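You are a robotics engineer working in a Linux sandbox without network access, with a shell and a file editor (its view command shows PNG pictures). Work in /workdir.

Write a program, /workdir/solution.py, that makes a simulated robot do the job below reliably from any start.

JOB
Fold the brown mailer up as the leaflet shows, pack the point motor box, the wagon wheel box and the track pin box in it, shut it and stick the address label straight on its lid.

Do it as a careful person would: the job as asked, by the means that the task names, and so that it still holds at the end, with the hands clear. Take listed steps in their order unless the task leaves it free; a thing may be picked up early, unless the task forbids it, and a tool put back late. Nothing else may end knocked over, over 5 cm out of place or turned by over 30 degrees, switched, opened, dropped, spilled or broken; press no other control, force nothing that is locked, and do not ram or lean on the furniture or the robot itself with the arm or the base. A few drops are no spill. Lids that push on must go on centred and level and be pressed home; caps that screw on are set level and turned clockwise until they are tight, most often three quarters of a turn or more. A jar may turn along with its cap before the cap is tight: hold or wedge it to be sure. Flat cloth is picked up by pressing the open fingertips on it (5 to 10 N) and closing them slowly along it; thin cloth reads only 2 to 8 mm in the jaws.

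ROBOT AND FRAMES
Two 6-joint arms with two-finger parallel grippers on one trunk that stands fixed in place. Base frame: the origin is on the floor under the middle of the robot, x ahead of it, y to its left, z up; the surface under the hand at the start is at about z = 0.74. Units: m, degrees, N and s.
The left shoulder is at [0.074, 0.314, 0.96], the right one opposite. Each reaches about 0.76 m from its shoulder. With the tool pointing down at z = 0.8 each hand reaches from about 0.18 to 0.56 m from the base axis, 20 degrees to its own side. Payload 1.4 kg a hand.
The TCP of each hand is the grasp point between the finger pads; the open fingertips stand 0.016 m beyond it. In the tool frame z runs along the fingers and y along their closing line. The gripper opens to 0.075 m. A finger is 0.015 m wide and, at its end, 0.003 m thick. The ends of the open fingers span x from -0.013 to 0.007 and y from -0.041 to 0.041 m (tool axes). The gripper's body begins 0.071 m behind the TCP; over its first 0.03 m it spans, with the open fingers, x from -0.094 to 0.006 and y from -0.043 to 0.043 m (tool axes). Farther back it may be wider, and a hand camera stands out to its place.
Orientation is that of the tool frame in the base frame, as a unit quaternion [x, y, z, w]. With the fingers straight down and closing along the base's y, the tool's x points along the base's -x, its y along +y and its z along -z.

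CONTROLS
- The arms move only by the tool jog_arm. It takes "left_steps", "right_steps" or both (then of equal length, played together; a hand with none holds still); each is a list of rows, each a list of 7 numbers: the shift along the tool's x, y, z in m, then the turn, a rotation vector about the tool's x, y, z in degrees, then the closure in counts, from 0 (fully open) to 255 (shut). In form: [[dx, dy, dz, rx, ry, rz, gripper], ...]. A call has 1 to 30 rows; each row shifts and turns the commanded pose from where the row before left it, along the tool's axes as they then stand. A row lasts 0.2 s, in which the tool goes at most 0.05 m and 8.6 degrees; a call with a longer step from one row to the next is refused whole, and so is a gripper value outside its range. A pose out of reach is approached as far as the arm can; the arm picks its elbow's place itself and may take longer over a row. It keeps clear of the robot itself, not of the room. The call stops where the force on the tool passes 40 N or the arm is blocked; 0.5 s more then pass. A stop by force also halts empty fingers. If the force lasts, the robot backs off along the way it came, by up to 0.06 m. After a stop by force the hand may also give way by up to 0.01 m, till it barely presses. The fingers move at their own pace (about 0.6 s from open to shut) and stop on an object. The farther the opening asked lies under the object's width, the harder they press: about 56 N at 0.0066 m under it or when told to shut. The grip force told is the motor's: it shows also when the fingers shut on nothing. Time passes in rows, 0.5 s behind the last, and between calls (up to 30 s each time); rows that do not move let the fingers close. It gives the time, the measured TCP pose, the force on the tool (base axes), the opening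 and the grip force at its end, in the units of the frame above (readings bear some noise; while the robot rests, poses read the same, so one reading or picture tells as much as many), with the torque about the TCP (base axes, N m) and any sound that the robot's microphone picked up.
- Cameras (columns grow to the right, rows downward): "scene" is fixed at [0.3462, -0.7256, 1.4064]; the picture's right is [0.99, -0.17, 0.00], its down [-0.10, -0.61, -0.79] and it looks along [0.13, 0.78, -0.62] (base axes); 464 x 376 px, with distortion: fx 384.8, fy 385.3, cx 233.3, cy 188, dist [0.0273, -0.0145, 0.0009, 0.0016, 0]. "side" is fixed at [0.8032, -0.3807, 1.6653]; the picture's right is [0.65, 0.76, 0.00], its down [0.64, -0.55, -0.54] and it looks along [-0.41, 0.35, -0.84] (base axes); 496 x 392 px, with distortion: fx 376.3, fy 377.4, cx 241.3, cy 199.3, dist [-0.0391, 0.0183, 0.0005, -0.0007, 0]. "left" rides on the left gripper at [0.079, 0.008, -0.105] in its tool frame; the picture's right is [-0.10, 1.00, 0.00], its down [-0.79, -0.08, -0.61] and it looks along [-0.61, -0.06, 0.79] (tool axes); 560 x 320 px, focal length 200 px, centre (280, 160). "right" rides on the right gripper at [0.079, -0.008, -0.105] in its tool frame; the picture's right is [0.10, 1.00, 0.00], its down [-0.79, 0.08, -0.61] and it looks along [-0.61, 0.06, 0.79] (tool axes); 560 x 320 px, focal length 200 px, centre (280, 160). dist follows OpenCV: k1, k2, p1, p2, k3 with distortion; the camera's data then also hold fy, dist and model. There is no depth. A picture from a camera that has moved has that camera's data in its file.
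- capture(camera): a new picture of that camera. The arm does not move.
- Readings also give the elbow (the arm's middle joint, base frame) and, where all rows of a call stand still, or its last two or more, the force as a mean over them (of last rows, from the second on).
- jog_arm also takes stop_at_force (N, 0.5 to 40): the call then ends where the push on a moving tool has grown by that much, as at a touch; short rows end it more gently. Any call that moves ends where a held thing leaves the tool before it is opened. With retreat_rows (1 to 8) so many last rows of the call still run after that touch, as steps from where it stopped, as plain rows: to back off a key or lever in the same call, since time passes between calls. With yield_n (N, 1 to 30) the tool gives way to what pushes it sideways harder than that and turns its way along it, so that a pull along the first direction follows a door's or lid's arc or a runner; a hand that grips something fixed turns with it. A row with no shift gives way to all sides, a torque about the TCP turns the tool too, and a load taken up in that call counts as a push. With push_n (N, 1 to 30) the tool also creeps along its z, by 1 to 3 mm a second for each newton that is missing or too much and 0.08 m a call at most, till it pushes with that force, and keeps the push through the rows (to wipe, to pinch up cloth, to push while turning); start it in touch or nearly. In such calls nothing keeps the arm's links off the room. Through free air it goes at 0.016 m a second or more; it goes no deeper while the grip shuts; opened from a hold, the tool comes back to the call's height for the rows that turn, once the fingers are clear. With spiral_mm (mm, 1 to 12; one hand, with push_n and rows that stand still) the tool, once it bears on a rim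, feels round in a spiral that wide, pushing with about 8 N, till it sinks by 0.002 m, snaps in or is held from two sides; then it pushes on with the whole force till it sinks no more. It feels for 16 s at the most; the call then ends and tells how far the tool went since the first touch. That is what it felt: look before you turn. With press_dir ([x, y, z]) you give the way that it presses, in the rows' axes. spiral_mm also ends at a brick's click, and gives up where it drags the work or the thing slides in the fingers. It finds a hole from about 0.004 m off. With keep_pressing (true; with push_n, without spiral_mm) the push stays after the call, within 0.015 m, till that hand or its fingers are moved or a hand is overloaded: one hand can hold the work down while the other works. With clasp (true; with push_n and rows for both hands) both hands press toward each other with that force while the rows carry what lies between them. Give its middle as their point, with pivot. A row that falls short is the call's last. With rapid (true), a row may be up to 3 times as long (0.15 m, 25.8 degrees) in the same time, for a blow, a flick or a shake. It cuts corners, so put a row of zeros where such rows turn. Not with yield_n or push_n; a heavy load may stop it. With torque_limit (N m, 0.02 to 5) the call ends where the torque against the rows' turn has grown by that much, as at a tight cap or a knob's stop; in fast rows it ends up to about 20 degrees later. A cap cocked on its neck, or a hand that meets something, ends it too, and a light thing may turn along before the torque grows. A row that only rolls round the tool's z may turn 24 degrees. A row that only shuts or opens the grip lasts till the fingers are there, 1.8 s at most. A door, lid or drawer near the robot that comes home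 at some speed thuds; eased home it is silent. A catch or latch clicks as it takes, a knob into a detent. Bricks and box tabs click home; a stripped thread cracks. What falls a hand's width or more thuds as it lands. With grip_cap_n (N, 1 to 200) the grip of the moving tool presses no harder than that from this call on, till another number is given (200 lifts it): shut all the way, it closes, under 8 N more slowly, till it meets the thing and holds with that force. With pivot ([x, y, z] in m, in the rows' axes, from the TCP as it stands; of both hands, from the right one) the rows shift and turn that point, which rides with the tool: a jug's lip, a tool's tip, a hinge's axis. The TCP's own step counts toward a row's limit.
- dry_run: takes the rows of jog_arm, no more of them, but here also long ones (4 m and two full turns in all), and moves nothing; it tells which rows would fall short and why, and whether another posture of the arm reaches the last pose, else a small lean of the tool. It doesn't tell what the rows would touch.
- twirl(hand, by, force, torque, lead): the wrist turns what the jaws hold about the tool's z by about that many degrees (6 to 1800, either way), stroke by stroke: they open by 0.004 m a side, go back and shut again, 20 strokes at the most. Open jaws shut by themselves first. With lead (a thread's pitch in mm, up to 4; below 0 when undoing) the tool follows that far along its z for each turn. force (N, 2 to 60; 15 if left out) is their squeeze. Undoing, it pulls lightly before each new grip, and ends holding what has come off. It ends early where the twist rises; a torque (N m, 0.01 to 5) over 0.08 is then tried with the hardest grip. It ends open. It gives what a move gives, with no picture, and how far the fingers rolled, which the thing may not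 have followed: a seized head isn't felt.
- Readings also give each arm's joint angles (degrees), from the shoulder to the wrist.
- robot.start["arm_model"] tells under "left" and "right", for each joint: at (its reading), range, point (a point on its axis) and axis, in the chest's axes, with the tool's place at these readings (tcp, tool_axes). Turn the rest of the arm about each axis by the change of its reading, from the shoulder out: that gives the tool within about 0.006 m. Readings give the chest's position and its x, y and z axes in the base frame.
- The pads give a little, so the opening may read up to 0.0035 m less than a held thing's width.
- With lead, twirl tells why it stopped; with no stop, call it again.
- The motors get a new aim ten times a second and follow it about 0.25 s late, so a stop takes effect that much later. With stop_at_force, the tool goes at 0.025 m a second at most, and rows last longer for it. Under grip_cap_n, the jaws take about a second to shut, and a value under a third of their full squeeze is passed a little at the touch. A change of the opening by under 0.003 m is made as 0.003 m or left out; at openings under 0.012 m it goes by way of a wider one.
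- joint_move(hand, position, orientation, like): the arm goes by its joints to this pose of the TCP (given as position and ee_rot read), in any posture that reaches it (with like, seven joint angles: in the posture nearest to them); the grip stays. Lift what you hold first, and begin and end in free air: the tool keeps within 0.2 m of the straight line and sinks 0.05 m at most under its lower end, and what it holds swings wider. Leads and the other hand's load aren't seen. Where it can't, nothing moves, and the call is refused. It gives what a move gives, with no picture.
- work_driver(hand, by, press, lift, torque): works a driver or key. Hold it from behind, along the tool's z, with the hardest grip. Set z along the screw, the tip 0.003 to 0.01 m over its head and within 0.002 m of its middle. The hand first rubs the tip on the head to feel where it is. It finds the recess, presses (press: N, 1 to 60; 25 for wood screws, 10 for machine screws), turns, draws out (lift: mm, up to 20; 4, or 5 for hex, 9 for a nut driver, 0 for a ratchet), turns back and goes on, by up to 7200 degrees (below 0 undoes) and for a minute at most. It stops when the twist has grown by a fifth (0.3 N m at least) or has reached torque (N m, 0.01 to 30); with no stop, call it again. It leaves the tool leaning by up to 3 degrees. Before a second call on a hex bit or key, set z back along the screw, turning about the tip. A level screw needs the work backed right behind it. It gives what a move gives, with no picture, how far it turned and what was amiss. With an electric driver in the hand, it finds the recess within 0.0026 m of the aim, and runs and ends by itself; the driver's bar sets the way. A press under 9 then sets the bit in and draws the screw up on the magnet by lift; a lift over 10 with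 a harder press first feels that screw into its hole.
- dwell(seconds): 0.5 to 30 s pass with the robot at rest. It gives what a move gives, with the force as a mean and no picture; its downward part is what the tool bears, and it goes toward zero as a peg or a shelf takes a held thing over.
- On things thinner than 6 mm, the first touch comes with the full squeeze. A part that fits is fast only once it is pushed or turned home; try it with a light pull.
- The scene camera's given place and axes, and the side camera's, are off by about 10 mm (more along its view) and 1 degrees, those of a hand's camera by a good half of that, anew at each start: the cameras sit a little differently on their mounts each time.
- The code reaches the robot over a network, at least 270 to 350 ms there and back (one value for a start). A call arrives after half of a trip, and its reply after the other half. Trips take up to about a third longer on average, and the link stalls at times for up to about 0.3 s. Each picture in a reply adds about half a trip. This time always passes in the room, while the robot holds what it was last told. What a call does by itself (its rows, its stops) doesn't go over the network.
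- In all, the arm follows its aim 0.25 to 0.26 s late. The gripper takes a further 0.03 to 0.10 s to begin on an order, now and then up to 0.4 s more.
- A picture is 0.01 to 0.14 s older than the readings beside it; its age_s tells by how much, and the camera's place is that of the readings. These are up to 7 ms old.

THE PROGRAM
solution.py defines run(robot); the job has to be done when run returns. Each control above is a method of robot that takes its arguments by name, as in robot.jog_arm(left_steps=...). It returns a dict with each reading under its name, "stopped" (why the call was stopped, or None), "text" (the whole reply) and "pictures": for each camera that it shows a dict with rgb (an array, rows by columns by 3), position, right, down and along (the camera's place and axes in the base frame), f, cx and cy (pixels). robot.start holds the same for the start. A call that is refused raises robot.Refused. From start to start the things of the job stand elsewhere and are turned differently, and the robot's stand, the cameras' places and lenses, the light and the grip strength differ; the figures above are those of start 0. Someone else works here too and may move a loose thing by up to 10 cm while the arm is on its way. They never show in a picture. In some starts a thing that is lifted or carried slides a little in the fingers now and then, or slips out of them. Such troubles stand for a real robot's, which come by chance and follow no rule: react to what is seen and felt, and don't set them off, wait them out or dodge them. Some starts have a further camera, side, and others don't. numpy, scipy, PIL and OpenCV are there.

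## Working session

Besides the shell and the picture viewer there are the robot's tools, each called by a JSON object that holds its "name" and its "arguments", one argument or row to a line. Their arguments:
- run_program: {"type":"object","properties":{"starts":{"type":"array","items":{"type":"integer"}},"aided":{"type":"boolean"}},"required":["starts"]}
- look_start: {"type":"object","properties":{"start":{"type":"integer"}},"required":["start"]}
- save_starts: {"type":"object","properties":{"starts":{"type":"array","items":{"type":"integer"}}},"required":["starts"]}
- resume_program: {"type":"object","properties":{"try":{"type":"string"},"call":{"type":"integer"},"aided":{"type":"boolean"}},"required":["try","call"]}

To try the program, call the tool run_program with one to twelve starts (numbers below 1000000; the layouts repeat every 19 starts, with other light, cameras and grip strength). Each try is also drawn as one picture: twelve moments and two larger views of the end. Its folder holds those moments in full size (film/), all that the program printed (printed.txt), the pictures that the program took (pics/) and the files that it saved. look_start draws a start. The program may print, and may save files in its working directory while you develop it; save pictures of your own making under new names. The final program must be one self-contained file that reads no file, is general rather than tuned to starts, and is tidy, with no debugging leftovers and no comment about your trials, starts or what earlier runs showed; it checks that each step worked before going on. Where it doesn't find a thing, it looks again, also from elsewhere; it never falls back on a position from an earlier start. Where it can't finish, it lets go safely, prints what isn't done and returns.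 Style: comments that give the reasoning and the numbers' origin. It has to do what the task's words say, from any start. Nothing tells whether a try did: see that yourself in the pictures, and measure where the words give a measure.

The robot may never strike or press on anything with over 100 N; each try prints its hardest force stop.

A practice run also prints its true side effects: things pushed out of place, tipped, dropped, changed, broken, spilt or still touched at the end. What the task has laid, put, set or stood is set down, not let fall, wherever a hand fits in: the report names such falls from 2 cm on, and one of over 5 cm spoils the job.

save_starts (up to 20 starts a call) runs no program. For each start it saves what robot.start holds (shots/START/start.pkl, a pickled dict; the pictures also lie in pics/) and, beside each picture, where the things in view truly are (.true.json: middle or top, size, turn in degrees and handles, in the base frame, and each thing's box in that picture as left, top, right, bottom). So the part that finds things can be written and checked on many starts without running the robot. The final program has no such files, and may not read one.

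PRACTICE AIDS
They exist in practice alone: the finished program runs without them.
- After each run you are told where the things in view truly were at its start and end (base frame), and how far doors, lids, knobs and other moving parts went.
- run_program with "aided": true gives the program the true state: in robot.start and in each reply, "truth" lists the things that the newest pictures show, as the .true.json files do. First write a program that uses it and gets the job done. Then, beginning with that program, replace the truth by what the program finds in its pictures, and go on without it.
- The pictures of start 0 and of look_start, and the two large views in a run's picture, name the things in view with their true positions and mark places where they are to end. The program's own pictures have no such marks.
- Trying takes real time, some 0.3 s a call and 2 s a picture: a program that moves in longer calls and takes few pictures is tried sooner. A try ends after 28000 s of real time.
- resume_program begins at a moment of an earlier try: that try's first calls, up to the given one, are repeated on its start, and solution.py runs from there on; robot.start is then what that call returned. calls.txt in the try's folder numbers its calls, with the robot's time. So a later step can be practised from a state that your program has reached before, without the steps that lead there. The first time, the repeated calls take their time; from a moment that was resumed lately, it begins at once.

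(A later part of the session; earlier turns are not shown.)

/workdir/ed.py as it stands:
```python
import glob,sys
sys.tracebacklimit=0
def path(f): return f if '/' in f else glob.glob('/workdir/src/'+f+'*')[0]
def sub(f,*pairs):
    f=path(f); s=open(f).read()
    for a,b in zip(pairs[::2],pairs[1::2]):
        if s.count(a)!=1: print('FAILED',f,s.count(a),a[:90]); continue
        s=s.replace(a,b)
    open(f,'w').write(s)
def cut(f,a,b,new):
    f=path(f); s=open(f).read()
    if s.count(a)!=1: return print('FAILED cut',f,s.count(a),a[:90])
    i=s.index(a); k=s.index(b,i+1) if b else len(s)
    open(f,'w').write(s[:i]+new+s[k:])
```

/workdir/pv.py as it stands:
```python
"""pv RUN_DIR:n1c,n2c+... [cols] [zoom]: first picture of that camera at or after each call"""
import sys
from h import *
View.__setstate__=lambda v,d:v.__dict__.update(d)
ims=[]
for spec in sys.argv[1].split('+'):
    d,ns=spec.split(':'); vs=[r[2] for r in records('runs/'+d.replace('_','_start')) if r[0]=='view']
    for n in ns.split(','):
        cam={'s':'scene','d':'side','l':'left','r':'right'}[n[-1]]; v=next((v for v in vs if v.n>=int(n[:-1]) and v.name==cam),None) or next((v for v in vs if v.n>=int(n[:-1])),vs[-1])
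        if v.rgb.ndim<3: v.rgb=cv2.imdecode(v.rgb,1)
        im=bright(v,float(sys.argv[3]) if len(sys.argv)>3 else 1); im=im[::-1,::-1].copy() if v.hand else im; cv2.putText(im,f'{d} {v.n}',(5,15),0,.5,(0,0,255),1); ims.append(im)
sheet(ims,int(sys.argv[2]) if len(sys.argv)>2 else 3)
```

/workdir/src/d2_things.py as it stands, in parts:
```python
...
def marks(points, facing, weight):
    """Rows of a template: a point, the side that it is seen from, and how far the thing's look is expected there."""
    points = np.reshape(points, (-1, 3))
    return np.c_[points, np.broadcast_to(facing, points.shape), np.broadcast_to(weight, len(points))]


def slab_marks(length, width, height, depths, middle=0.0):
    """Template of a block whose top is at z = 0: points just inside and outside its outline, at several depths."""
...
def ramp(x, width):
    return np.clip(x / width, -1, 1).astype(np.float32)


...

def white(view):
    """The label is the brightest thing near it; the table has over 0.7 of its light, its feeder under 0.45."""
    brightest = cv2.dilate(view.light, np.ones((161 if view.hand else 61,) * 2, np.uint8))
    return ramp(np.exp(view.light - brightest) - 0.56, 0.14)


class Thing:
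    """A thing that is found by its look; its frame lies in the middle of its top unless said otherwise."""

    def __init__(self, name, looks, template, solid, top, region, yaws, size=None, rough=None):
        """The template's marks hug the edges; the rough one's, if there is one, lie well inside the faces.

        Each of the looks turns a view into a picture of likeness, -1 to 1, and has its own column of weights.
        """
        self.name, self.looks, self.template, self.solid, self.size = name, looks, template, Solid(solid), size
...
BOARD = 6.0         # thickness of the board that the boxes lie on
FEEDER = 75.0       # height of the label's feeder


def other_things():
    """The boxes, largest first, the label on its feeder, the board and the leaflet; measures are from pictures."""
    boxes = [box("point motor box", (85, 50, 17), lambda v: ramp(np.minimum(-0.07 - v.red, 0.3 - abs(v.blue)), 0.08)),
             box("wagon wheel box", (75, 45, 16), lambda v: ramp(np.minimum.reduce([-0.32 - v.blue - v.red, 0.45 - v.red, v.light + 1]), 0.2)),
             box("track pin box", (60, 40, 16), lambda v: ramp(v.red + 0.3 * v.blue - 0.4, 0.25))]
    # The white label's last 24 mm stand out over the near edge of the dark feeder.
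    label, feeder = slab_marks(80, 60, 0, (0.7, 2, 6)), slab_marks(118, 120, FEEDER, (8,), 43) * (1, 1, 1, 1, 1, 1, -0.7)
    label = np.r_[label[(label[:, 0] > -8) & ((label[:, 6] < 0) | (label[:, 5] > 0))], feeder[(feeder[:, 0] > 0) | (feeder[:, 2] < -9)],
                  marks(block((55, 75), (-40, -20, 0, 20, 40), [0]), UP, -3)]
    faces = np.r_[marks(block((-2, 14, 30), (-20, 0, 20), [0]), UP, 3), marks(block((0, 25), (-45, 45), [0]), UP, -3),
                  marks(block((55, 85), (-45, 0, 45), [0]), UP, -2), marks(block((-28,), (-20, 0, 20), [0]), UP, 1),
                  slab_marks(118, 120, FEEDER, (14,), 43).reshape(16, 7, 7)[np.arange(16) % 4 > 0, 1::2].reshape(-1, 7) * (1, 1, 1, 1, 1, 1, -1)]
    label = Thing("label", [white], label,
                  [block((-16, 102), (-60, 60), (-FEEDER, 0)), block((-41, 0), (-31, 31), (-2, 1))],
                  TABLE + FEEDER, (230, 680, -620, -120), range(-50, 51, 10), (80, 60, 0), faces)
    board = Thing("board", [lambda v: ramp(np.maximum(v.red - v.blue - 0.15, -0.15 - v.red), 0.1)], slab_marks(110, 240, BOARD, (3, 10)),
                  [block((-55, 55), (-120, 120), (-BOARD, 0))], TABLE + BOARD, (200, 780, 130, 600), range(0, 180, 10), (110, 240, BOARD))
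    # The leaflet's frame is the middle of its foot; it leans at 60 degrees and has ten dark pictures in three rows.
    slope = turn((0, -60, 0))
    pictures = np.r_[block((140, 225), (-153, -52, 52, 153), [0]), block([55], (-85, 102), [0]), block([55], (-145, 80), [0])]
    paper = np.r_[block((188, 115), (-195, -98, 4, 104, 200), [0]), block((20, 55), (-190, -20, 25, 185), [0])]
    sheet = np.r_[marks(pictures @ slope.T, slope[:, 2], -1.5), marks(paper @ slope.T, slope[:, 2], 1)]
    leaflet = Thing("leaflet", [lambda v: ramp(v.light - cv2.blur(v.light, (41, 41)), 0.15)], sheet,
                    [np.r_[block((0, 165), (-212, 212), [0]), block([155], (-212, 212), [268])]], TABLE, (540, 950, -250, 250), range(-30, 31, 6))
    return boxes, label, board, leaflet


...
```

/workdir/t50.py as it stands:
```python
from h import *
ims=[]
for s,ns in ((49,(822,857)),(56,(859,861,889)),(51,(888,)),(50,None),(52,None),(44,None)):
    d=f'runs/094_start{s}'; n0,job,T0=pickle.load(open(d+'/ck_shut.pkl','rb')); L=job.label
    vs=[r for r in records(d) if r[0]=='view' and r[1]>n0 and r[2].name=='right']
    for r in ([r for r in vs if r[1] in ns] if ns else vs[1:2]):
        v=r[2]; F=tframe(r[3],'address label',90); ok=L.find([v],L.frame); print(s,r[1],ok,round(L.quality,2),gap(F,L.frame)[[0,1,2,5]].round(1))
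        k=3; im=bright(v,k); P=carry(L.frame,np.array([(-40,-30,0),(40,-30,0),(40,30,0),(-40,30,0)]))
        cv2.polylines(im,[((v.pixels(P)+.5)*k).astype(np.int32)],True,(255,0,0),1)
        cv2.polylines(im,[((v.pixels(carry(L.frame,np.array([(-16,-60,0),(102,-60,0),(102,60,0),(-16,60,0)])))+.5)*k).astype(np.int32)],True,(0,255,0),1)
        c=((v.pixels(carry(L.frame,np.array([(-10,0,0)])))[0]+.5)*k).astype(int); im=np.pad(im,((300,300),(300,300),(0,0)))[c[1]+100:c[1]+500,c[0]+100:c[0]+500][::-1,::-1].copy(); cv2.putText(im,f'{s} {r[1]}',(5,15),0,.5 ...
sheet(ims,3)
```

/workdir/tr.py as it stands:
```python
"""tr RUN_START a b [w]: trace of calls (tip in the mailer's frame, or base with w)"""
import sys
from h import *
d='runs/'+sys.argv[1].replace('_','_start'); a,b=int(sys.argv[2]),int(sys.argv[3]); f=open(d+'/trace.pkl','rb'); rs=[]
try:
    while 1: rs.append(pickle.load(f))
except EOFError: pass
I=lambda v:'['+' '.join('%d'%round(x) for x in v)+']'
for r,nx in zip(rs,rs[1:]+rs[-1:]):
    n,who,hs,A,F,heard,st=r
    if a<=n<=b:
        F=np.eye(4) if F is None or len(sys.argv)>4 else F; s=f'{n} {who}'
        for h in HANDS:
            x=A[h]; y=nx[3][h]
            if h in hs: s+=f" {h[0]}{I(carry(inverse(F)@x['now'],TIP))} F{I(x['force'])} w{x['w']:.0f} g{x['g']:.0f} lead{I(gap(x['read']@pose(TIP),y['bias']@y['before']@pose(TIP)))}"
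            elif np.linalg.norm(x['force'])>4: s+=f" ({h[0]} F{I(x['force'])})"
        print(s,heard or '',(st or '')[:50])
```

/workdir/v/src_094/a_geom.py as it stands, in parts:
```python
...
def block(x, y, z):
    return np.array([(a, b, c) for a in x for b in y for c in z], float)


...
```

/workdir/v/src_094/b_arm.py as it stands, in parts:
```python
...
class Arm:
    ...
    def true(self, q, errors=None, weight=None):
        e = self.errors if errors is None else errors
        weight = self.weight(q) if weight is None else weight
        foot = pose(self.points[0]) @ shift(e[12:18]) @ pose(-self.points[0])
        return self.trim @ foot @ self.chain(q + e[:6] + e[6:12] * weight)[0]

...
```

```bash
cd /workdir; cat h.py; cat units.py; cat mk; sed -n 1,110p src/d_see.py
```

```text
"""dev harness for the real program"""
import glob, pickle, time, os, sys, traceback, types, copyreg, json
lib=types.ModuleType('lib'); sys.modules['lib']=lib
_src=os.path.join(os.getcwd(),'src') if os.path.isdir('src') else '/workdir/src'
for _f in sorted(glob.glob(_src+'/*.py')): exec(compile(open(_f).read(),_f,'exec'),lib.__dict__)
from lib import *
np.set_printoptions(precision=1,suppress=True,linewidth=200)
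TN={'front wall':'front','back wall':'back','lid':'lid','tuck flap':'tuck','tuck':'tuck','lid tuck':'tuck'}
for _h in HANDS: TN.update({f'{_h} front ear':f'{_h} front ear',f'{_h} back ear':f'{_h} back ear',f'{_h} outer wall':f'{_h} outer',f'{_h} wall top':f'{_h} top',f'{_h} inner wall':f'{_h} inner',f'{_h} lid wing':f'{_h} wing'})
short=lambda n:''.join(w[0] for w in n.split()[:-1]).upper()+n.split()[-1]
def tight(r,lim=12): return ' '.join(f'{k}={v:.0f}' for k,v in sorted(r.items(),key=lambda x:x[1]) if v<lim).replace('fingers ','f:')
def _vstate(v):
    d={k:x for k,x in v.__dict__.items() if k not in('smooth','even','red','blue','light','dbg')}
    d['rgb']=cv2.imencode('.png',v.rgb)[1]; d['hidden']=cv2.imencode('.png',v.hidden)[1]; return d
def _vset(v,d):
    v.__dict__.update(d); v.rgb=cv2.imdecode(v.rgb,1); v.hidden=cv2.imdecode(v.hidden,0); v.smooth=cv2.GaussianBlur(v.rgb.astype(np.float32),(0,0),0.7); v.balance(v.grey)
View.__getstate__=_vstate; View.__setstate__=_vset
def _tset(t,d):
    b,*r=other_things(); t.__dict__.update({x.name:x for x in b+r}[d['name']].__dict__); t.__dict__.update(d)
Thing.__getstate__=lambda t:{k:x for k,x in t.__dict__.items() if k not in('looks','likeness','template','rough','solid','region','yaws')}; Thing.__setstate__=_tset
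Rig.__getstate__=lambda r:{k:x for k,x in r.__dict__.items() if k not in('robot',)}|{'reply':{k:x for k,x in r.reply.items() if k not in('pictures','truth')}}
class Rec:
    def __init__(s,robot,n=0):
        s.r=robot; s.start=robot.start; s.Refused=robot.Refused; s.f=open('log.txt','w'); s.n=n; s.T={}; s.vf=open('views.pkl','wb'); s.t0=time.time(); s.eat(robot.start)
    def eat(s,r):
        for t in r.get('truth',[]): s.T[t['name'].replace('brown mailer ','')]=dict(t,n=s.n)
    def __getattr__(s,n):
        if n.startswith('__'): raise AttributeError(n)
        def f(**k):
            r=getattr(s.r,n)(**k); s.n+=1
            if n=='capture': s.eat(r)
            if r.get('stopped'): s.p('   STOP',s.n,r['stopped'][:110])
            for key in r:
                if 'sound' in key or 'hear' in key or 'reach' in key: s.p('   NOTE',s.n,key[:30],str(r[key])[:80]); open('notes.txt','a').write(r['text']+'\n')
            return r
        return f
    def p(s,*a): print(*[round(float(x),1) if isinstance(x,(float,np.floating)) else x for x in a],file=s.f,flush=True)
    def true_angles(s,since=-1): return {TN[n]:t['now'] for n,t in s.T.items() if 'now' in t and t['n']>since and n in TN}
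    def true_frame(s,n='brown mailer',a=90):
        m=s.T.get(n); return m and level(m['centre'][0]*1000,m['centre'][1]*1000,m['yaw']+a,TABLE if n=='brown mailer' else m['centre'][2]*1000)
B=None
def log(*a): B.p(*a) if B else print(*a)
lib.log=log; lib.B_LOG=lambda *a: (B or 'grip' in a[0]) and a[1]<(10 if B else 6) and log(*a)
_look=Rig.look
def look(rig,c):
    v=_look(rig,c); v.grey=rig.greys[c]
    if B: v.n=B.n; pickle.dump(('view',B.n,v,B.T),B.vf); B.vf.flush()
    return v
Rig.look=look
_see=Job.see
def see(job,first=None,ranges=None,*a,**k):
    creases=ranges or {}
    if not B: return _see(job,first,creases,*a,**k)
    n=B.n; pickle.dump(('see',n,job.mailer,(first,creases,a,k)),B.vf); who=sys._getframe(1).f_code.co_name; F0=job.frame
    try: f=_see(job,first,creases,*a,**k)
    except Trouble: log(f'[{B.n}] {who} LOST',{short(c):round(x) for c,x in B.true_angles(n).items() if abs(x-job.angles[c])>5}); raise
    A=B.true_angles(n); F=B.true_frame(); d=gap(F0,job.frame)[[0,1,5]]
    out=' '.join(f"{short(c)}={job.angles[c]:.0f}"+(f"/{A[c]:.0f}" if c in A else '') for c in CREASES if c in creases or c in A and abs(A[c]-job.angles[c])>5)
    if who in('approach','drive') and not creases and not out and abs(d).max()<(5 if who=='approach' else 12) and f.share>.65 and B.T['brown mailer']['tilt']<2: return f
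    log(f'[{B.n}] {who} {B.n-n}v {f.share:.2f}/{f.met}','moved%s'%d if abs(d).max()>2.5 else '','e%s'%gap(F,job.frame)[[0,1,5]].round() if F is not None else '',('TILT%s'%B.T['brown mailer']['tilt'] if F is not None and B.T['brown mailer']['tilt']>1 else ''),out)
    return f
Job.see=see
def check(job,tag):
    pickle.dump((B.n,job,B.T),open(f'ck_{tag}.pkl','wb')); log('CHECK',tag,B.n,f'{time.time()-B.t0:.0f}s cpu{time.process_time():.0f}',job.frame[:2,3].round(),round(yaw_of(job.frame)))
lib.B_MARK=lambda job,tag:check(job,tag) if B else MARKS.append(f"{tag}({job.frame[0,3]:.0f},{job.frame[1,3]:.0f},{yaw_of(job.frame):.0f})")
MARKS=[]
def runner(robot,body,ck=None):
    global B,JOB
    B=Rec(robot)
    if ck: B.n,job,B.T=pickle.load(open(ck,'rb')); job.rig.robot=B; job.__dict__.update({'tipped':False,**job.__dict__}); job.rig.__dict__.setdefault('clicks',0); [a.__dict__.setdefault('bias',np.eye(4)) for a in job.arms.values()]; job.expect({})
    else: job=Job(B)
    JOB=job
    try:
        for tag in body(job) or (): check(job,tag)
    except Exception: log(traceback.format_exc()[-700:])
    finally: job.__dict__.pop('see',0); pickle.dump((B.n,job,B.T),open('ck_last.pkl','wb'))
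def records(d):
    f=open(d+'/views.pkl','rb')
    while True:
        try: yield pickle.load(f)
        except EOFError: return
def bright(v,k=1): return cv2.resize((255*(v.rgb/255.)**0.75).astype(np.uint8),None,fx=k,fy=k,interpolation=cv2.INTER_CUBIC)
def sheet(ims,cols=2,path='/workdir/v/a.png'):
    H,W=max(i.shape[0] for i in ims),max(i.shape[1] for i in ims); ims=[np.pad(i,((0,H-i.shape[0]),(0,W-i.shape[1]),(0,0))) for i in ims]
    while len(ims)%cols: ims.append(0*ims[0])
    cv2.imwrite(path,np.vstack([np.hstack(ims[i:i+cols]) for i in range(0,len(ims),cols)])[...,::-1])
def dbg(v,k=1):
    im=bright(v,k)
    if hasattr(v,'dbg'):
      for t,o,ok,uv,n in zip(*v.dbg): cv2.circle(im,tuple(int(c) for c in (uv+n*o*ok+.5)*k),1 if k>1 else 0,[(0,255,255),(0,255,0),(255,0,255)][t] if ok and abs(o)<1 else (255,0,0),-1)
    return im[::-1,::-1] if v.hand else im
def tframe(T,n='brown mailer',a=90):
    m=T[n]; return level(m['centre'][0]*1000,m['centre'][1]*1000,m['yaw']+a,TABLE if n=='brown mailer' else m['centre'][2]*1000)
lib.print=lambda *a: log('  !!',*a)
SPY=set()
_play=Rig.play
def play(rig,paths,*a,**k):
    f=sys._getframe(1); g=f; who=[]
    while g and len(who)<2:
        if not g.f_code.co_filename.endswith('/h.py') and g.f_code.co_name not in('go','play'): who.append(g.f_code.co_qualname.split('.<')[0].split('.')[-1]+':%d'%g.f_lineno)
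        g=g.f_back
    if B: B.who=(' '.join(who),list(paths),rig)
    r=_play(rig,paths,*a,**k)
    for h in paths:
        d=gap(rig.arms[h].command,rig.arms[h].read)
        if B and f.f_code.co_name=='travel' and np.linalg.norm(d[:3])>11: log('   LAG',B.n,h,d.round(),rig.arms[h].force.round(),rig.arms[h].q.round())
    while f.f_code.co_filename.endswith(('b_arm.py','h.py')):
        if f.f_code.co_name in('settle','bear'): return r
        f=f.f_back
    if B and f.f_code.co_qualname.split('.<')[0] in SPY:
        h=next(iter(paths)); arm=rig.arms[h]; n=B.n; rig.look(h); A=B.true_angles(n); ch={c:x for c,x in A.items() if abs(x-LAST.get(c,0))>1.5}; LAST.update(ch)
        log(f'     {n} L{f.f_lineno} {h[0]}',carry(inverse(JOB.frame)@arm.now(),TIP).round(),arm.force.round(),f'w{arm.opening:.0f} g{arm.squeeze:.0f}',' '.join(f'{short(c)}={x:.0f}' for c,x in ch.items()),slid())
    return r
LAST={}; Rig.play=play
_note=Rig.note
def note(rig,reply):
    r=_note(rig,reply)
    if B and hasattr(B,'who'):
        a={h:dict(now=x.now(),read=x.read,q=x.q,force=x.force,w=x.opening,g=x.squeeze,before=x.command,bias=x.bias,trim=x.trim) for h,x in rig.arms.items()}
        with open('trace.pkl','ab') as f: pickle.dump((B.n,B.who[0],B.who[1],a,JOB.mailer and JOB.frame,reply.get('heard'),reply['stopped']),f)
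    return r
Rig.note=note
def slid():
    F=B.true_frame(); d=gap(LAST.setdefault('F',F),F)[[0,1,5]]; t=B.T['brown mailer']['tilt']
    if abs(d).max()>1.5: LAST['F']=F; return f'slid{d.round()}'+(f' tilt{t}' if t>1 else '')
    return f'tilt{t}' if t>1 else ''
SPLIT={}
_go=Rig.go
def go(rig,h,*keys,**k):
    f=sys._getframe(1); n=SPLIT.get(f.f_code.co_name,99)
    for i in range(0,len(keys),n): r=_go(rig,h,*keys[i:i+n],**k)
    return r
Rig.go=go
_touch=Rig.touch
def touch(rig,h,*a,**k):
    e=_touch(rig,h,*a,**k)
    if abs(e)>5: log('   touch',h,e,rig.arms[h].force.round())
    return e
Rig.touch=touch
class DryRobot:
    class Refused(Exception): pass
def dry(s,body,d=None,lim=6):
    """kinematic dry run from a calibrated job"""
    job=pickle.load(open(d,'rb'))[1] if d else layout(s); rig=job.rig; rig.robot=DryRobot; rig.robot.start=pickle.load(open(f'/workdir/shots/{s%19}/start.pkl','rb')); worst={}
    def fake(paths,*a,**k):
        f=sys._getframe(1)
        while f.f_code.co_filename.endswith(('b_arm.py','/h.py')): f=f.f_back
        for i in range(max(map(len,paths.values()))):
            for h,p in paths.items():
                a=rig.arms[h]; a.q,a.grip=p[min(i,len(p)-1)]; a.aim_q=a.q; a.opening=a.opening if a.load else a.grip; a.command=a.read=a.chain(a.q)[0]; a.force=np.zeros(3); a.squeeze=9
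            if i%2==0:
              for h in paths:
                for n,v in job.room(h,rig.arms[h].q,rig.arms[h].grip).items():
                    if n!='fingers table' and n not in FINGERS_ON_CARD and v<lim and not(f.f_code.co_name in('take_box','put_box','peel_label') and n.startswith('fingers')) and not(f.f_code.co_name in('roll_side','seat_wall') and n.split()[-1] in('inner','top','outer')) and not(n in PANELS and h in job.busy and f.f_code.co_qualname.split('.')[0] in('raise_back','slide')): key=f.f_code.co_qualname.split('.<')[0]+':'+h[0]+':'+n; worst[key]=min(v,worst.get(key,99))
    def fsee(first=None,ranges=None,**k):
        creases=ranges or {}
        if sys._getframe(1).f_code.co_name=='drive': L=sys._getframe(1).f_locals; job.mailer=Mailer(between(job.frame,L['target'](),.3*L['share']/(1-.7*L['share'])),job.angles)
        if sys._getframe(1).f_code.co_name=='nip': job.expect({c:8 for c in creases})
        if 'left front ear' in creases and 'right front ear' in creases and job.angles['front']>80: job.expect({'left front ear':-30,'right front ear':-30})
    rig.play=fake; rig.wait=rig.bear=lambda *a,**k:None; rig.touch=lambda h,T,*a,**k:rig.go(h,T); rig.pinch=lambda h,a,b,**k:rig.grasp(h,a+5 if a>20 else 0); job.see=fsee; job.spot=lambda *a,**k:None; lib.on_feeder=lambda j:sys._getframe(1).f_code.co_name=='act'; lib.label_on_lid=lambda j:j.frame; rig.look=lambda c:None; Thing.find=lambda *a,**k:False; out=MARKS; out.clear()
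    try: body(job)
    except Exception as e: out.append(' '.join(traceback.format_exc().split())[-200:] if not isinstance(e,Defeat) else 'DEFEAT '+str(e))
    print(s,' '.join(out),'|',tight(worst,lim),flush=True); return job
def layout(s):
    import lay2; return lay2.make(s)

def pick(robot,cases):
    ck,body=min(cases,key=lambda c:abs((pickle.load(open(c[0],'rb'))[1].rig.reply['t'] if c[0] else 0)-robot.start['t'])); runner(robot,body,ck)
from h import *
import h as H
def label_test(job):
    F=job.frame; p=carry(F,(np.clip(470-F[0,3],0,190),0,0)); lib.TOP=3.0; lib.PLACE=level(0,-20,0,3.0)
    job.mailer=Mailer(level(p[0],p[1]+20,0)); job.see=lambda *a,**k:None; H.SPY={'peel_label','lay_label','smooth_label'}
    try: stick_label(job)
    finally: log('T',{n:(np.round(np.array(t.get('centre',t.get('top',0)))*1000),t.get('yaw')) for n,t in H.B.T.items() if 'label' in n},job.label.frame[:3,3],yaw_of(job.label.frame),'want',(job.frame@lib.PLACE)[:3,3])
def probe(job):
    rig=job.rig; dice=np.random.default_rng(1); out=[]; job.park()
    for i in range(420):
        h=HANDS[i%2]; k=SIDE[h]; arm=job.arms[h]; arm.errors*=0; arm.trim=np.eye(4)
        y,z=dice.uniform(-30,280)*k,dice.uniform(745,830); lean=(dice.uniform(-5,50),-k*dice.uniform(-35,55)); facing=-k*dice.uniform(-40,110)
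        A=tool((460,y,z),lean,facing); q,miss=arm.reach(A)
        if miss>2: continue
        for x in range(460,150,-4):
            q2,miss=arm.solve(tool((x,y,z),lean,facing),q)
            if miss>2: break
            q=q2; Z=arm.chain(q)[0]
            if Posture(arm,q,0).room({})['stand']<-30: break
        if Posture(arm,q,0).room({})['stand']>15: continue
        M=arm.chain(arm.reach(tool((420,250*k,900),(15,0)))[0])[0]
        rows=[[*map(float,s[:3,3]/1000),*map(float,turn_of(s)),128] for s in (inverse(arm.bias@arm.command)@M,inverse(M)@A,inverse(A)@Z)]
        try: r=rig.robot.dry_run(**{h+'_steps':rows})
        except Exception as e: log(e); continue
        out.append((h,A,Z,q,r['text']))
    pickle.dump(out,open('probe.pkl','wb')); log(len(out),out[0][-1],out[1][-1])
#!/usr/bin/env python3
"""mk 'body' | mk RUN_START:tag 'body' [RUN_START:tag 'body' ...]   ('>stage' in a body runs all stages from there on)"""
import sys,re
ST=['survey','fold_ends','fold_sides','pack','close','stick_label']
a=sys.argv[1:]; a=['',a[0]] if len(a)==1 else a
s="import os; os.environ['OPENBLAS_NUM_THREADS']='1'\nimport sys; sys.path.insert(0,'/workdir')\nimport h as H\nfrom h import *\ncv2.setNumThreads(1)\n"; cases=[]
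for i,(ck,body) in enumerate(zip(a[::2],a[1::2])):
    body=re.sub(r'>(\w+)(?:\.\.(\w+))?$',lambda m:'\n'.join(f'{x}(job)' for x in ST[ST.index(m[1]):ST.index(m[2] or ST[-1])+1]),body)
    s+=f"def body{i}(job):\n"+''.join('    '+l+'\n' for l in body.split('\n')); p=None
    if ck:
        d,t=ck.split(':'); p=f"/workdir/runs/{d.replace('_','_start')}/ck_{t}.pkl"
        print(d,[l[:22] for l in open(p.rsplit('/',1)[0]+'/log.txt') if l.startswith('CHECK '+t+' ')])
    cases.append(f"({p!r},body{i})")
open('/workdir/solution.py','w').write(s+f"def run(robot): pick(robot,[{','.join(cases)}])\n")


# ---------------------------------------------------------------- seeing the mailer

def covers(name, points, slack=0.3):
    """Which of these flat points lie on a panel."""
    outline = PANELS[name][3]
    sides = unit(np.roll(outline, -1, 0) - outline) @ [[0, -1], [1, 0]]
    return (sides @ points.T - (outline * sides).sum(1)[:, None]).max(0) < slack


def rim_points(spacing=5.0):
    """Points along every panel's outline: panel number, flat position, outward normal, and if it is a cut."""
    rows = []
    for k, (name, (parent, _, _, outline)) in enumerate(PANELS.items()):
        joined = [n for n in PANELS if n == parent or PANELS[n][0] == name or {n, name} == {"floor", "back"}]
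        for a, b in zip(outline, np.roll(outline, -1, 0)):
            length = np.linalg.norm(b - a) - 4      # corners are left out: they blur
            count, along = int(np.ceil(length / spacing)), unit(b - a)
            for i in range(count if length > 1 else 0):
                at, out = a + along * (2 + (i + 0.5) * length / count), np.array([along[1], -along[0]])
                if at[0] > -128 or abs(at[1]) > 13:     # not the front wall's thumb notch
                    rows.append((k, *at, 0, *out, 0, not any(covers(n, (at + out)[None])[0] for n in joined)))
    rows = np.array(rows)
    return rows[:, 0].astype(int), rows[:, 1:4], rows[:, 4:7], rows[:, 7] > 0


RIM_PANEL, RIM_AT, RIM_OUT, RIM_CUT = rim_points()


def hangs_on(panel, crease):
    return panel == crease or panel is not None and hangs_on(PANELS[panel][0], crease)


MOVED_BY = np.array([[hangs_on(p, c) for c in CREASES] for p in PANELS], float)
WHOLE = np.ones(len(PANELS), bool)


class Mailer:
    """Where the mailer is and how far each crease is folded."""

    def __init__(self, frame, angles=None):
        self.frame, self.angles = frame, {**dict.fromkeys(CREASES, 0.0), **(angles or {})}
        self.panels = np.array([frame @ T for T in unfold(self.angles).values()])

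    def folded(self, angles):
        return Mailer(self.frame, {**self.angles, **angles})

    def panel(self, name):
        return self.panels[list(PANELS).index(name)]

    def hits(self, eye, points):
        """How far along each ray from the eye through a point it meets each panel: 1 at the point, inf never."""
        out = np.full((len(PANELS), len(points)), np.inf)
        for k, (T, name) in enumerate(zip(self.panels, PANELS)):
            e, ray = carry(inverse(T), eye), (points - eye) @ T[:3, :3]
            for z in (0.3, CARD - 0.3):
                t = (z - e[2]) / np.where(abs(ray[:, 2]) < 1e-9, 1e-9, ray[:, 2])
                out[k] = np.minimum(out[k], np.where(covers(name, e[:2] + t[:, None] * ray[:, :2]) & (t > 0), t, np.inf))
        return out.T

    def outline_in(self, view, panels):
        """These panels' rim points in sight: index, place, pixel, steps out and along, the cut's width, and the way to card behind."""
        rim = np.flatnonzero(panels[RIM_PANEL])
        T = self.panels[RIM_PANEL[rim]]
        R, eye = T[:, :3, :3], view.pose[:3, 3]
        low = np.einsum("nij,nj->ni", R, RIM_AT[rim]) + T[:, :3, 3]
        out, up = np.einsum("nij,nj->ni", R, RIM_OUT[rim]), R[:, :, 2]
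        # Of a cut's two lines the outline is the far one where the cut faces the camera.
        above, facing = ((eye - low) * up).sum(1) > CARD / 2, ((eye - low) * out).sum(1) > 0
        X = low + up * CARD * (above != facing)[:, None]
        uv = view.pixels(X)
        along = view.pixels(X + np.cross(up, out)) - uv
        normal = unit(along) @ [[0, -1], [1, 0]]
        normal *= np.sign(((view.pixels(X + out) - uv) * normal).sum(1))[:, None]
        band = abs(((view.pixels(low + up * CARD) - view.pixels(low)) * normal).sum(1)) * facing * RIM_CUT[rim]
        scale = view.depth(X) / view.f[0]       # mm a pixel
        index = np.flatnonzero((view.depth(X) > 25) & view.shows(uv) & (np.linalg.norm(along, axis=1) * scale > 0.25))
        at, side = X[index], (normal[index] @ view.pose[:3, :2].T) * scale[index, None]
        inner, outer = np.split(self.hits(eye, np.r_[at - 0.5 * side, at + 3.5 * side]), 2)
        inner[np.arange(len(at)), RIM_PANEL[rim[index]]] = np.inf
        distance = np.linalg.norm(at - eye, axis=1)
        clear = (1 - inner.min(1)) * distance < 3.5
        beyond = np.minimum(outer.min(1), 1e6) - 1
        height = (((at + 3.5 * side - eye) * (1 + beyond[:, None]) + eye - low[index]) * up[index]).sum(1)
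        beyond = np.where(abs(height - CARD / 2) < 5, 0, beyond * distance)     # card in the same plane makes no edge
        beyond, index = beyond[clear], index[clear]
        band[band < 1.6] = 0        # a narrower cut drowns in the picture's blur
        X = np.where(band[:, None] > 0, low + up * CARD / 2, X)[index]
        return rim[index], X, view.pixels(X), normal[index], along[index], band[index], beyond


def peaks(score):
    """Place of each row's highest value, to a fraction of a sample, and that value."""
    k = np.clip(score.argmax(1), 1, score.shape[1] - 2)
    a, b, c = (score[np.arange(len(k)), k + i] for i in (-1, 0, 1))
    return k + np.clip(0.5 * (a - c) / np.minimum(a - 2 * b + c, -1e-6), -1, 1), b


def card_edges(view, mailer, reach, panels):
    """Look along the normals of the expected outline for the card's edges; says too how many were expected.

    A cut that faces the camera shows as a dark band, card before anything greyer as a step in
    redness, and card before other card as a step in brightness.
    """
    outline = mailer.outline_in(view, panels)
    keep = (outline[6] > 6) | (outline[5] > 0) & (outline[6] != 0)
    index, X, uv, normal, along, band, beyond = (a[keep] for a in outline)
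    if not len(index):
        return index, X, uv, normal, 0
```

```bash
cd /workdir; cat > e1.py <<'E'
from ed import *
cut('d2_things','def white(view)','class Thing','''def whiteness(view):
    """Each pixel's light as a share of the brightest near it, with print and other thin dark things wiped out."""
    light = cv2.morphologyEx(view.light, cv2.MORPH_CLOSE, np.ones((11 if view.hand else 3,) * 2, np.uint8))
    return np.exp(light - cv2.dilate(light, np.ones((161 if view.hand else 61,) * 2, np.uint8)))


''')
cut('d2_things',"    # The white label's last","    faces = np.r_","""    # The white label's last 24 mm stand out over the near edge of the feeder, and curl up a little. The
    # feeder has under 0.45 of the label's light and the table 0.7 to 0.85, so each needs a look of its own.
    label, feeder = slab_marks(80, 60, 0, (0.7, 2, 6)), slab_marks(118, 120, FEEDER, (8,), 43) * (1, 1, 1, 1, 1, 1, -0.7)
    label = label[(label[:, 6] < 0) | (label[:, 5] > 0)]
    label[:, 2] = np.interp(label[:, 0], (-40, -16), (CURL, 0))
    label = np.r_[label, feeder[(feeder[:, 0] > 0) | (feeder[:, 2] < -9)], marks(block((55, 75), (-40, -20, 0, 20, 40), [0]), UP, -3)]
    free = (label[:, 0] < -8) & (label[:, 2] >= 0)
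    label = np.c_[label[:, :6], label[:, 6] * ~free, label[:, 6] * free]
""")
sub('d2_things','Thing("label", [white], label,','Thing("label", [lambda v: ramp(whiteness(v) - 0.56, 0.14), lambda v: ramp(whiteness(v) - 0.87, 0.07)], label,',
'''FEEDER = 75.0       # height of the label's feeder
''','''FEEDER = 75.0       # height of the label's feeder
CURL = 2.0          # and of the label's free end above it
''')
E
python3 e1.py; python3 t50.py
```

```text
49 822 True 0.95 [-0.7 -1.9  0.  -0.5]
49 857 True 0.94 [-0.7 -1.8  0.  -0.1]
56 859 True 0.87 [ 2.4 -0.6  0.   1.9]
56 861 True 0.87 [ 5.1 -0.6  0.   0.9]
56 889 True 0.95 [ 2.8 -0.8  0.   0.4]
51 888 True 0.86 [-2.9 -1.1  0.   0.6]
50 842 True 0.92 [-2.8 -7.9  0.  -0.5]
52 787 True 0.89 [ 3.4 -0.9  0.   0.8]
44 981 True 0.89 [ 2.4 -1.   0.   0. ]
```

View /workdir/v/a.png

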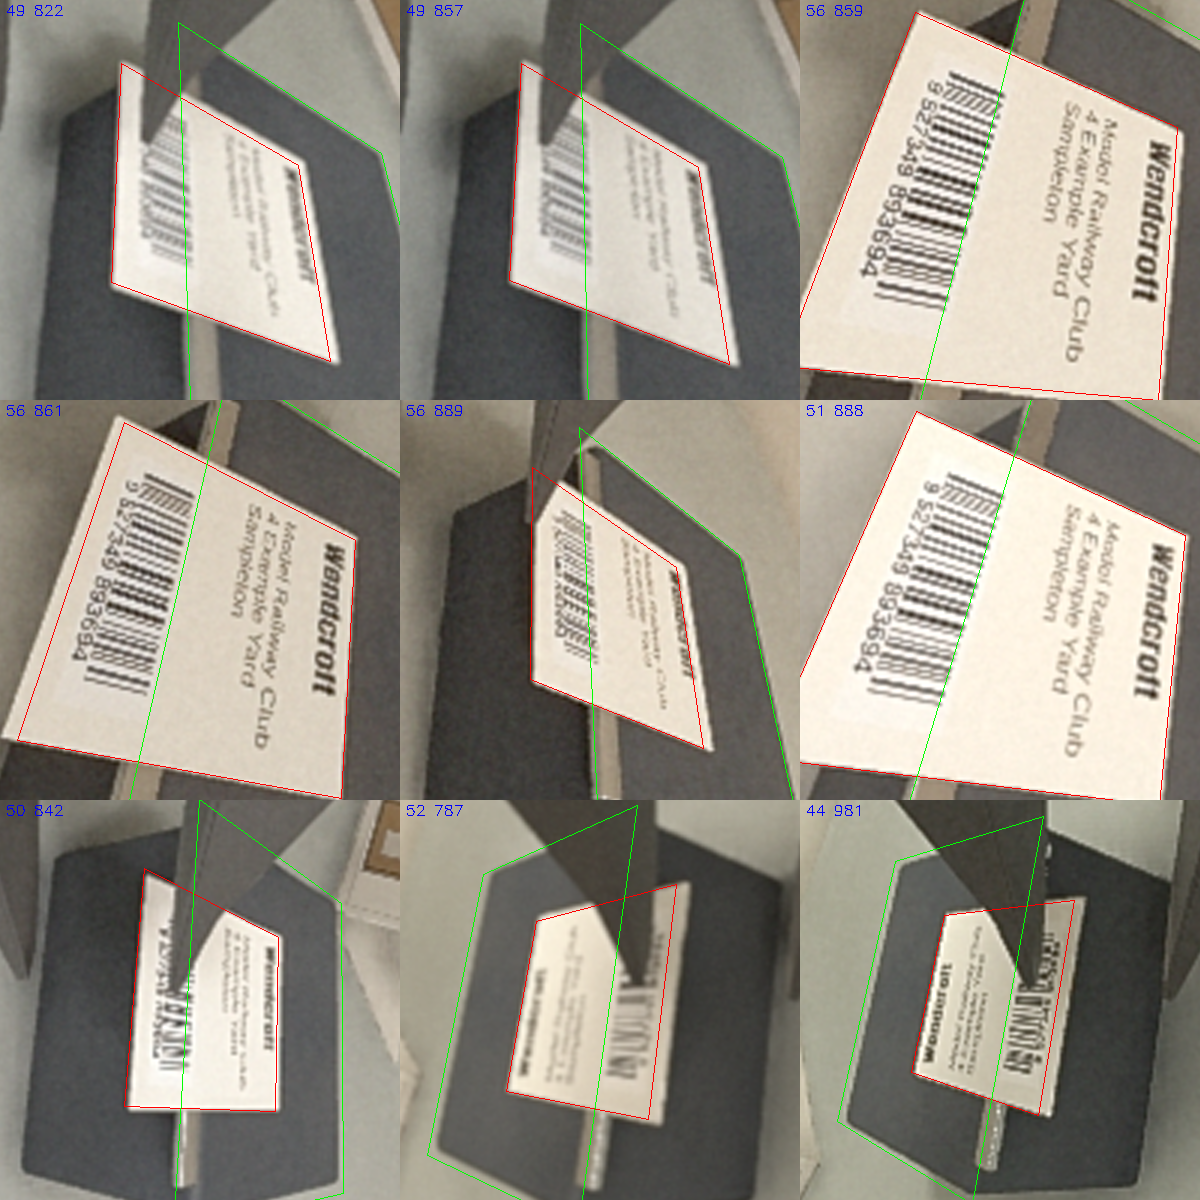

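```bash
cd /workdir; python3 - <<'E'
import json,glob
f=sorted(glob.glob('shots/0/**/*.true.json',recursive=True))[0]
d=json.load(open(f)); 
for t in (d if isinstance(d,list) else d.get('things',d)):
    if 'label' in t['name'] or 'feed' in t['name']: print(t)
E
cat src/j_close.py; ./lg 094_44 shut stuck 60
```

```text
{'name': 'address label', 'centre': [0.507, -0.368, 0.815], 'size': [0.06, 0.08, 0.0], 'yaw': -97.0, 'tilt': 0, 'foot_top_z': [0.814, 0.816]}


# ---------------------------------------------------------------- closing

LID_X = HALF_X + WALL               # the lid's crease on the flat blank
TUCK_X = LID_X + LID
WINGS = [hand + " wing" for hand in HANDS]


def wing_key(job, hand, lid, wing):
    """On a wing from its tip and slightly from outside; this one grip serves to turn both wing and lid."""
    k = SIDE[hand]
    panel = job.mailer.folded({"lid": lid, hand + " wing": wing}).panel(hand + " wing")
    return panel @ astride((LID_X + 62, k * (LID_Y + 43), CARD / 2), (-cosd(33), -k * sind(33), 0), (-sind(33), k * cosd(33), 0))


def fold_wings(job):
    """Turn both wings in and lower the lid until they stand inside the side walls, which then hold them."""
    rig = job.rig

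    def key(hand, lid=None, wing=None):
        return wing_key(job, hand, job.angles["lid"] if lid is None else lid, job.angles[hand + " wing"] if wing is None else wing)

    def sweep(lid, wing):
        ends = [(job.angles["lid"], lid)] + [(job.angles[name], job.angles[name] if wing is None else wing) for name in WINGS]
        steps = np.linspace(*np.transpose(ends), 2 + int(np.ptp(ends, axis=1).max() / 5))[1:]
        rig.both({hand: [key(hand, step[0], step[1 + i]) for step in steps] for i, hand in enumerate(HANDS)}, 120, 15)
        job.expect(dict(zip(("lid", *WINGS), steps[-1])))

    def act():
        shift_mailer(job, lambda: closing_station(job), move_tray)
        for hand in HANDS:
            job.approach(hand, lambda: withdrawn(key(hand), 45), 30, ranges={"lid": job.angles["lid"] + np.array([-8, 8])})
            job.busy.add(hand)
        rig.both({hand: [key(hand)] for hand in HANDS}, 80)
        for hand in HANDS:
            rig.pinch(hand, 0.8, 4.5)
        if job.angles["lid"] < 12:
            sweep(62, None)         # so that the lid will rest at some 30 degrees, and keep the wings in
        sweep(10, None)
        sweep(10, 90.5)
        sweep(41, 90.3)
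        rig.play({hand: [(arm.aim_q, 24)] for hand, arm in job.arms.items()}, may_stop=True)
        rig.both({hand: [withdrawn(key(hand), 45)] for hand in HANDS}, 80, 15)
        job.busy.clear()
        job.expect({"lid": 36, **dict.fromkeys(WINGS, 87)})

    def check():
        job.see("left", {"lid": (-8, 60), **dict.fromkeys(WINGS, (-4, 96))}, least=3, doubt=3)
        return min(job.angles[name] for name in WINGS) > 76 and job.angles["lid"] > 20

    job.insist("turning the wings in", act, check)


def tuck_key(job, lid, tuck):
    """On the tuck flap from its left edge, so that the last joint turns it."""
    return job.mailer.folded({"lid": lid, "tuck": tuck}).panel("tuck") @ astride((TUCK_X + 44, 62, CARD / 2), (0, -1, 0), (1, 0, 0))


def crease_tuck(job):
    """Bend the tuck flap until it stands at about 50 degrees; a right fingertip keeps the lid from giving way."""
    rig = job.rig

    def prop(back):
        point = carry(unfold({**job.angles, "lid": job.angles["lid"] + 1})["lid"], (LID_X + 30, -35, -back))
        return job.frame @ tool(point, (0, 30), 90, CORNER + (0, 2, 0))

    def beside():
        """The wrist does not turn as far back as the flap stands; the closing jaws gather it in."""
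        keys = [tuck_key(job, job.angles["lid"], tuck) for tuck in (job.angles["tuck"], max(job.angles["tuck"], 14))]
        return pose(keys[0][:3, 3], keys[1][:3, :3])

    def act():
        job.approach("right", lambda: prop(20), 0)
        rig.go("right", prop(0), speed=40)
        rig.settle("right")
        job.busy.add("right")
        tuck = max(job.angles["tuck"], 14)
        job.approach("left", lambda: withdrawn(beside(), 40), 40, like=(10, 50, 110, -50, 10, 110),
                     ranges={name: job.angles[name] + np.array([-8, 8]) for name in ("lid", "tuck")}, doubt=3)
        rig.go("left", beside(), (tuck_key(job, job.angles["lid"] + 2, tuck), 10), speed=60, slack=20)
        rig.pinch("left", 0.8, 4.5)
        job.expect({"lid": 38, "tuck": 54})
        rig.go("left", *(tuck_key(job, 38, a) for a in (*np.linspace(tuck, 98, 7)[1:], 84, 70, 54)), speed=70, slack=20)
        job.release("left", 25, 40)
        rig.go("right", prop(30))
        job.busy.clear()
        job.expect({"lid": 38, "tuck": 48})

    def check():
        job.see("left", {"lid": (20, 70), "tuck": (-10, 90)}, least=2)
        return job.angles["tuck"] > 32

    job.insist("creasing the tuck flap", act, check)


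def vee_key(job, lid, tuck, r=54.0, off=3.0, lean=None, opening=None):
    """The left hand's open fingertips: one on the tuck flap, r from its crease, and one so far off the lid.

    With lean and opening given, only the fingertip on the lid is kept in place.
    """
    panels = unfold({"back": 90, "lid": lid, "tuck": tuck})
    on_tuck, on_lid = carry(panels["tuck"], (TUCK_X + r, 20, 0)), carry(panels["lid"], (TUCK_X - 36, 20, -off))
    point, finger = (on_tuck, -1) if lean is None else (on_lid, 1)
    if lean is None:
        span, normal = on_lid - on_tuck, panels["lid"][:3, 2]
        lean = max(0, np.degrees(np.arctan2(span[2], span[0])))
        opening = np.clip(span @ normal / (normal @ (cosd(lean), 0, sind(lean))), 0 if tuck > 70 else 58, OPEN)
    R = turn((0, -lean, 0)) @ fork((0, 0, 0), 0, 25, -90)[:3, :3]
    return job.frame @ pose(point - R @ (CORNER + (0, finger * opening / 2, 0)), R), opening


def tuck_tip(job):
    """How far the tuck flap's tip is inside the front wall, and how far above it."""
    x, _, z = carry(unfold(job.angles)["tuck"], (TUCK_X + 68, 0, 0))
    return x + HALF_X - CARD / 2, z - WALL


def tucked(job):
    inside, above = tuck_tip(job)
    return above < -3 and (inside > -4 or job.angles["lid"] > 83)     # a flap left outside holds the lid at 75


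def tuck_in(job):
    """Bend the tuck flap to 120 degrees, at which its tip passes inside the front wall, and lower the lid.

    The light mailer slides back under this push until it meets a right fingertip. The lid gives way too,
    and the left fingertip slips on the flap, so each step is watched.
    """
    rig, arm = job.rig, job.arms["left"]

    def behind(back, z=64):
        return job.frame @ pose((HALF_X + 4 + back, -22, z), turn((0, 10, 0))) @ fork((0, 0, 0), 0, 52, 90, CORNER)

    def look(lid, tuck):
        job.expect({"lid": lid, "tuck": tuck})
        job.see("left", {"lid": (34, 76), "tuck": (tuck - 30, tuck + 14)}, least=3, doubt=3)

    def steer(push, most, off, *way):
        """Lead the spot of the flap that the fingertip is on to where it lies at these angles.

        The command leads the hand by some 12 mm, mostly for the joints' friction; `push` is the share of that which is kept.
        """
        finger, flap = CORNER - (0, arm.opening / 2, 0), job.mailer.panel("tuck")
        r = np.clip(carry(inverse(flap), carry(arm.now(), finger))[0] - TUCK_X, 20, 58)
        lead = carry(between(arm.now(), arm.true(arm.aim_q), push), finger) - carry(flap, (TUCK_X + r, 20, 0))
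        B_LOG("    steer", 0, r, lead, np.array(tuck_tip(job)))
        rig.go("left", *((pose(lead) @ T, w) for T, w in (vee_key(job, *step, min(r, most), off) for step in way)), speed=50, slack=15)
        look(*way[-1])

    job.approach("right", lambda: behind(10, 90), 0)
    rig.go("right", behind(10), job.arms["right"].pressing(behind(0), -job.frame[:3, 0]), speed=50)
    job.busy.add("right")
    lid, tuck = job.angles["lid"], job.angles["tuck"]
    job.approach("left", lambda: vee_key(job, lid - 1, tuck - 15)[0], vee_key(job, lid - 1, tuck - 15)[1])
    job.busy.add("left")
    keys = [vee_key(job, *step) for step in np.linspace((lid + 2, tuck), (51, 92), 4)]
    rig.go("left", *((arm.pressing(T, 1.5 * job.frame[:3, 0]), w) for T, w in keys), speed=50, slack=15)
    look(52, 90)
    for _ in range(5):
        steer(1, 58, 3, (job.angles["lid"] - 3, job.angles["tuck"] + 8), (46, min(job.angles["tuck"] + 32, 122)))
        if tuck_tip(job)[0] > 6:
            break
    for off in (-2, -5, -8):    # now the other fingertip leads; let go too early, the tip would spring out over the wall
        if tuck_tip(job)[0] > 2 and tuck_tip(job)[1] > -13:
            steer(0.3, 36, off, ((job.angles["lid"] + 67) / 2, 118), (67, 112))
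    if not tucked(job):
        raise Trouble("the flap's tip does not get inside the front wall")
    rig.go("right", behind(10), withdrawn(behind(15), 70), slack=30)
    rig.go("left", *(vee_key(job, a, 112, 36, 0, lean, w) for a, lean, w in ((69, 22, 58), (71, 12, OPEN))), speed=50, slack=15)
    job.expect({"lid": 70, "tuck": 100})
    job.busy.discard("right")
    job.park("right")
    rig.go("left", *(vee_key(job, a, 90, 36, 0, (90 - a) / 2, OPEN) for a in (77, 84, 90)), speed=50, slack=15)
    job.expect({"lid": 86, "tuck": 90})
    job.lift("left")


def press_lid(job):
    """The flap's friction holds the lid wherever it is left, so its front edge is pressed down onto the walls."""
    def key(z):
        return job.frame @ tool((-38, 0, z), (12, -12))

    job.approach("left", lambda: key(110), 0)
    job.rig.go("left", key(TOP + 8), key(TOP), speed=40)
    job.rig.bear("left", 10)
    job.expect({"lid": 91})
    job.lift("left")


def closing_station(job):
    """Far enough out for the hands to lie level beside the lid, and near enough to reach behind it."""
    return job.station((468, -10, 0), (5, 12, 2))


def close(job):
    def act():
        if not tucked(job):
            tuck_in(job)
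        press_lid(job)

    def check():
        job.see("left", {"lid": (25, 94), "tuck": (20, 110)}, least=2)
        return job.angles["lid"] > 88 and tucked(job)

    fold_wings(job)
    B_MARK(job, "wings")
    crease_tuck(job)
    B_MARK(job, "tuck")
    job.insist("shutting the lid", act, check)
    job.expect({"lid": 91, "tuck": 90})
    B_MARK(job, "shut")
CHECK shut 967 1694s cpu97 [487 -20] -3
 grip -3 (45, 24, 1)
 feeder 0 False 55.0
[1001] approach 1v 0.90/138 moved[5.4 -2.8 0.2] e[8 -4 1] 
 touch left 9.3 [-18 12 7]
 STOP 1009 stopped in row 2 (left hand): the force on the tool passed its limit at 40 N (the readings are from after the 
 LAG 1010 left [-1 0 13 2 -2 0] [0 0 1] [-18 -7 109 69 74 -86]
[1012] approach 1v 0.98/139 moved[-9.7 1.4 0.2] e[-2 -3 1] 
 label 0 [-3.2 -0.2 0 0 -0 -0.2]
CHECK stuck 1032 1804s cpu100 [486 -21] -4
```

```bash
cd /workdir; python3 tr.py 094_44 996 1011; python3 pv.py 094_44:1001l,1012r 2 1; ls runs/094_start44/film | head -20
```

```text
996 lay_label:76 stick_label:115 r[-20 -22 137] F[0 0 0] w0 g56 lead[-1 2 0 0 1 0]  
997 settle:380 lay_label:77 r[-20 -20 137] F[0 1 0] w0 g55 lead[0 2 1 0 1 0]  
998 settle:380 lay_label:77 r[-20 -20 138] F[0 1 -1] w0 g55 lead[-1 1 1 0 1 0]  
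999 lay_label:78 stick_label:115 r[-29 -18 86] F[0 -1 2] w0 g56 lead[-4 0 -3 0 2 0]  
1000 travel:129 approach:164 l[21 -20 87] F[-2 1 0] w0 g43 lead[1 0 1 0 1 0]  
1002 approach:170 hold:222 l[20 -19 87] F[-3 0 0] w0 g43 lead[1 -1 1 0 0 0]  
1003 settle:380 approach:171 l[13 -16 71] F[-17 10 -5] w0 g43 lead[10 -5 18 -2 -3 0]  
1004 touch:350 hold:225 l[13 -17 67] F[-10 8 4] w0 g43 lead[6 2 0 2 -2 0]  
1005 bear:344 touch:351 l[13 -17 67] F[-18 12 7] w0 g43 lead[6 2 -1 2 -2 0]  
1006 grasp:383 lay_label:80 (l F[-18 12 8]) r[-34 -16 86] F[-1 -1 1] w6 g0 lead[-4 1 -2 0 2 0]  
1007 lay_label:81 stick_label:115 (l F[-20 13 9]) r[-51 -19 80] F[1 0 -1] w6 g0 lead[-2 1 3 0 1 0]  
1008 lay_label:82 stick_label:115 (l F[-20 15 10]) r[-73 -17 98] F[1 1 -1] w6 g0 lead[-2 -1 0 0 2 0]  
1009 lift:230 lay_label:84 l[10 -22 76] F[-22 16 6] w0 g0 lead[0 0 0 0 0 0]  stopped in row 2 (left hand): the force on the too
1010 travel:129 travel:125 l[-195 383 222] F[0 0 1] w0 g0 lead[0 -1 -13 -2 2 0]  
1011 travel:129 approach:164 r[36 -17 113] F[-3 -1 0] w36 g0 lead[-2 -3 -5 -1 2 0]  
00_0s.png
01_343s.png
02_454s.png
03_505s.png
04_707s.png
05_831s.png
06_991s.png
07_1105s.png
08_1249s.png
09_1284s.png
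10_1323s.png
11_1424s.png
```

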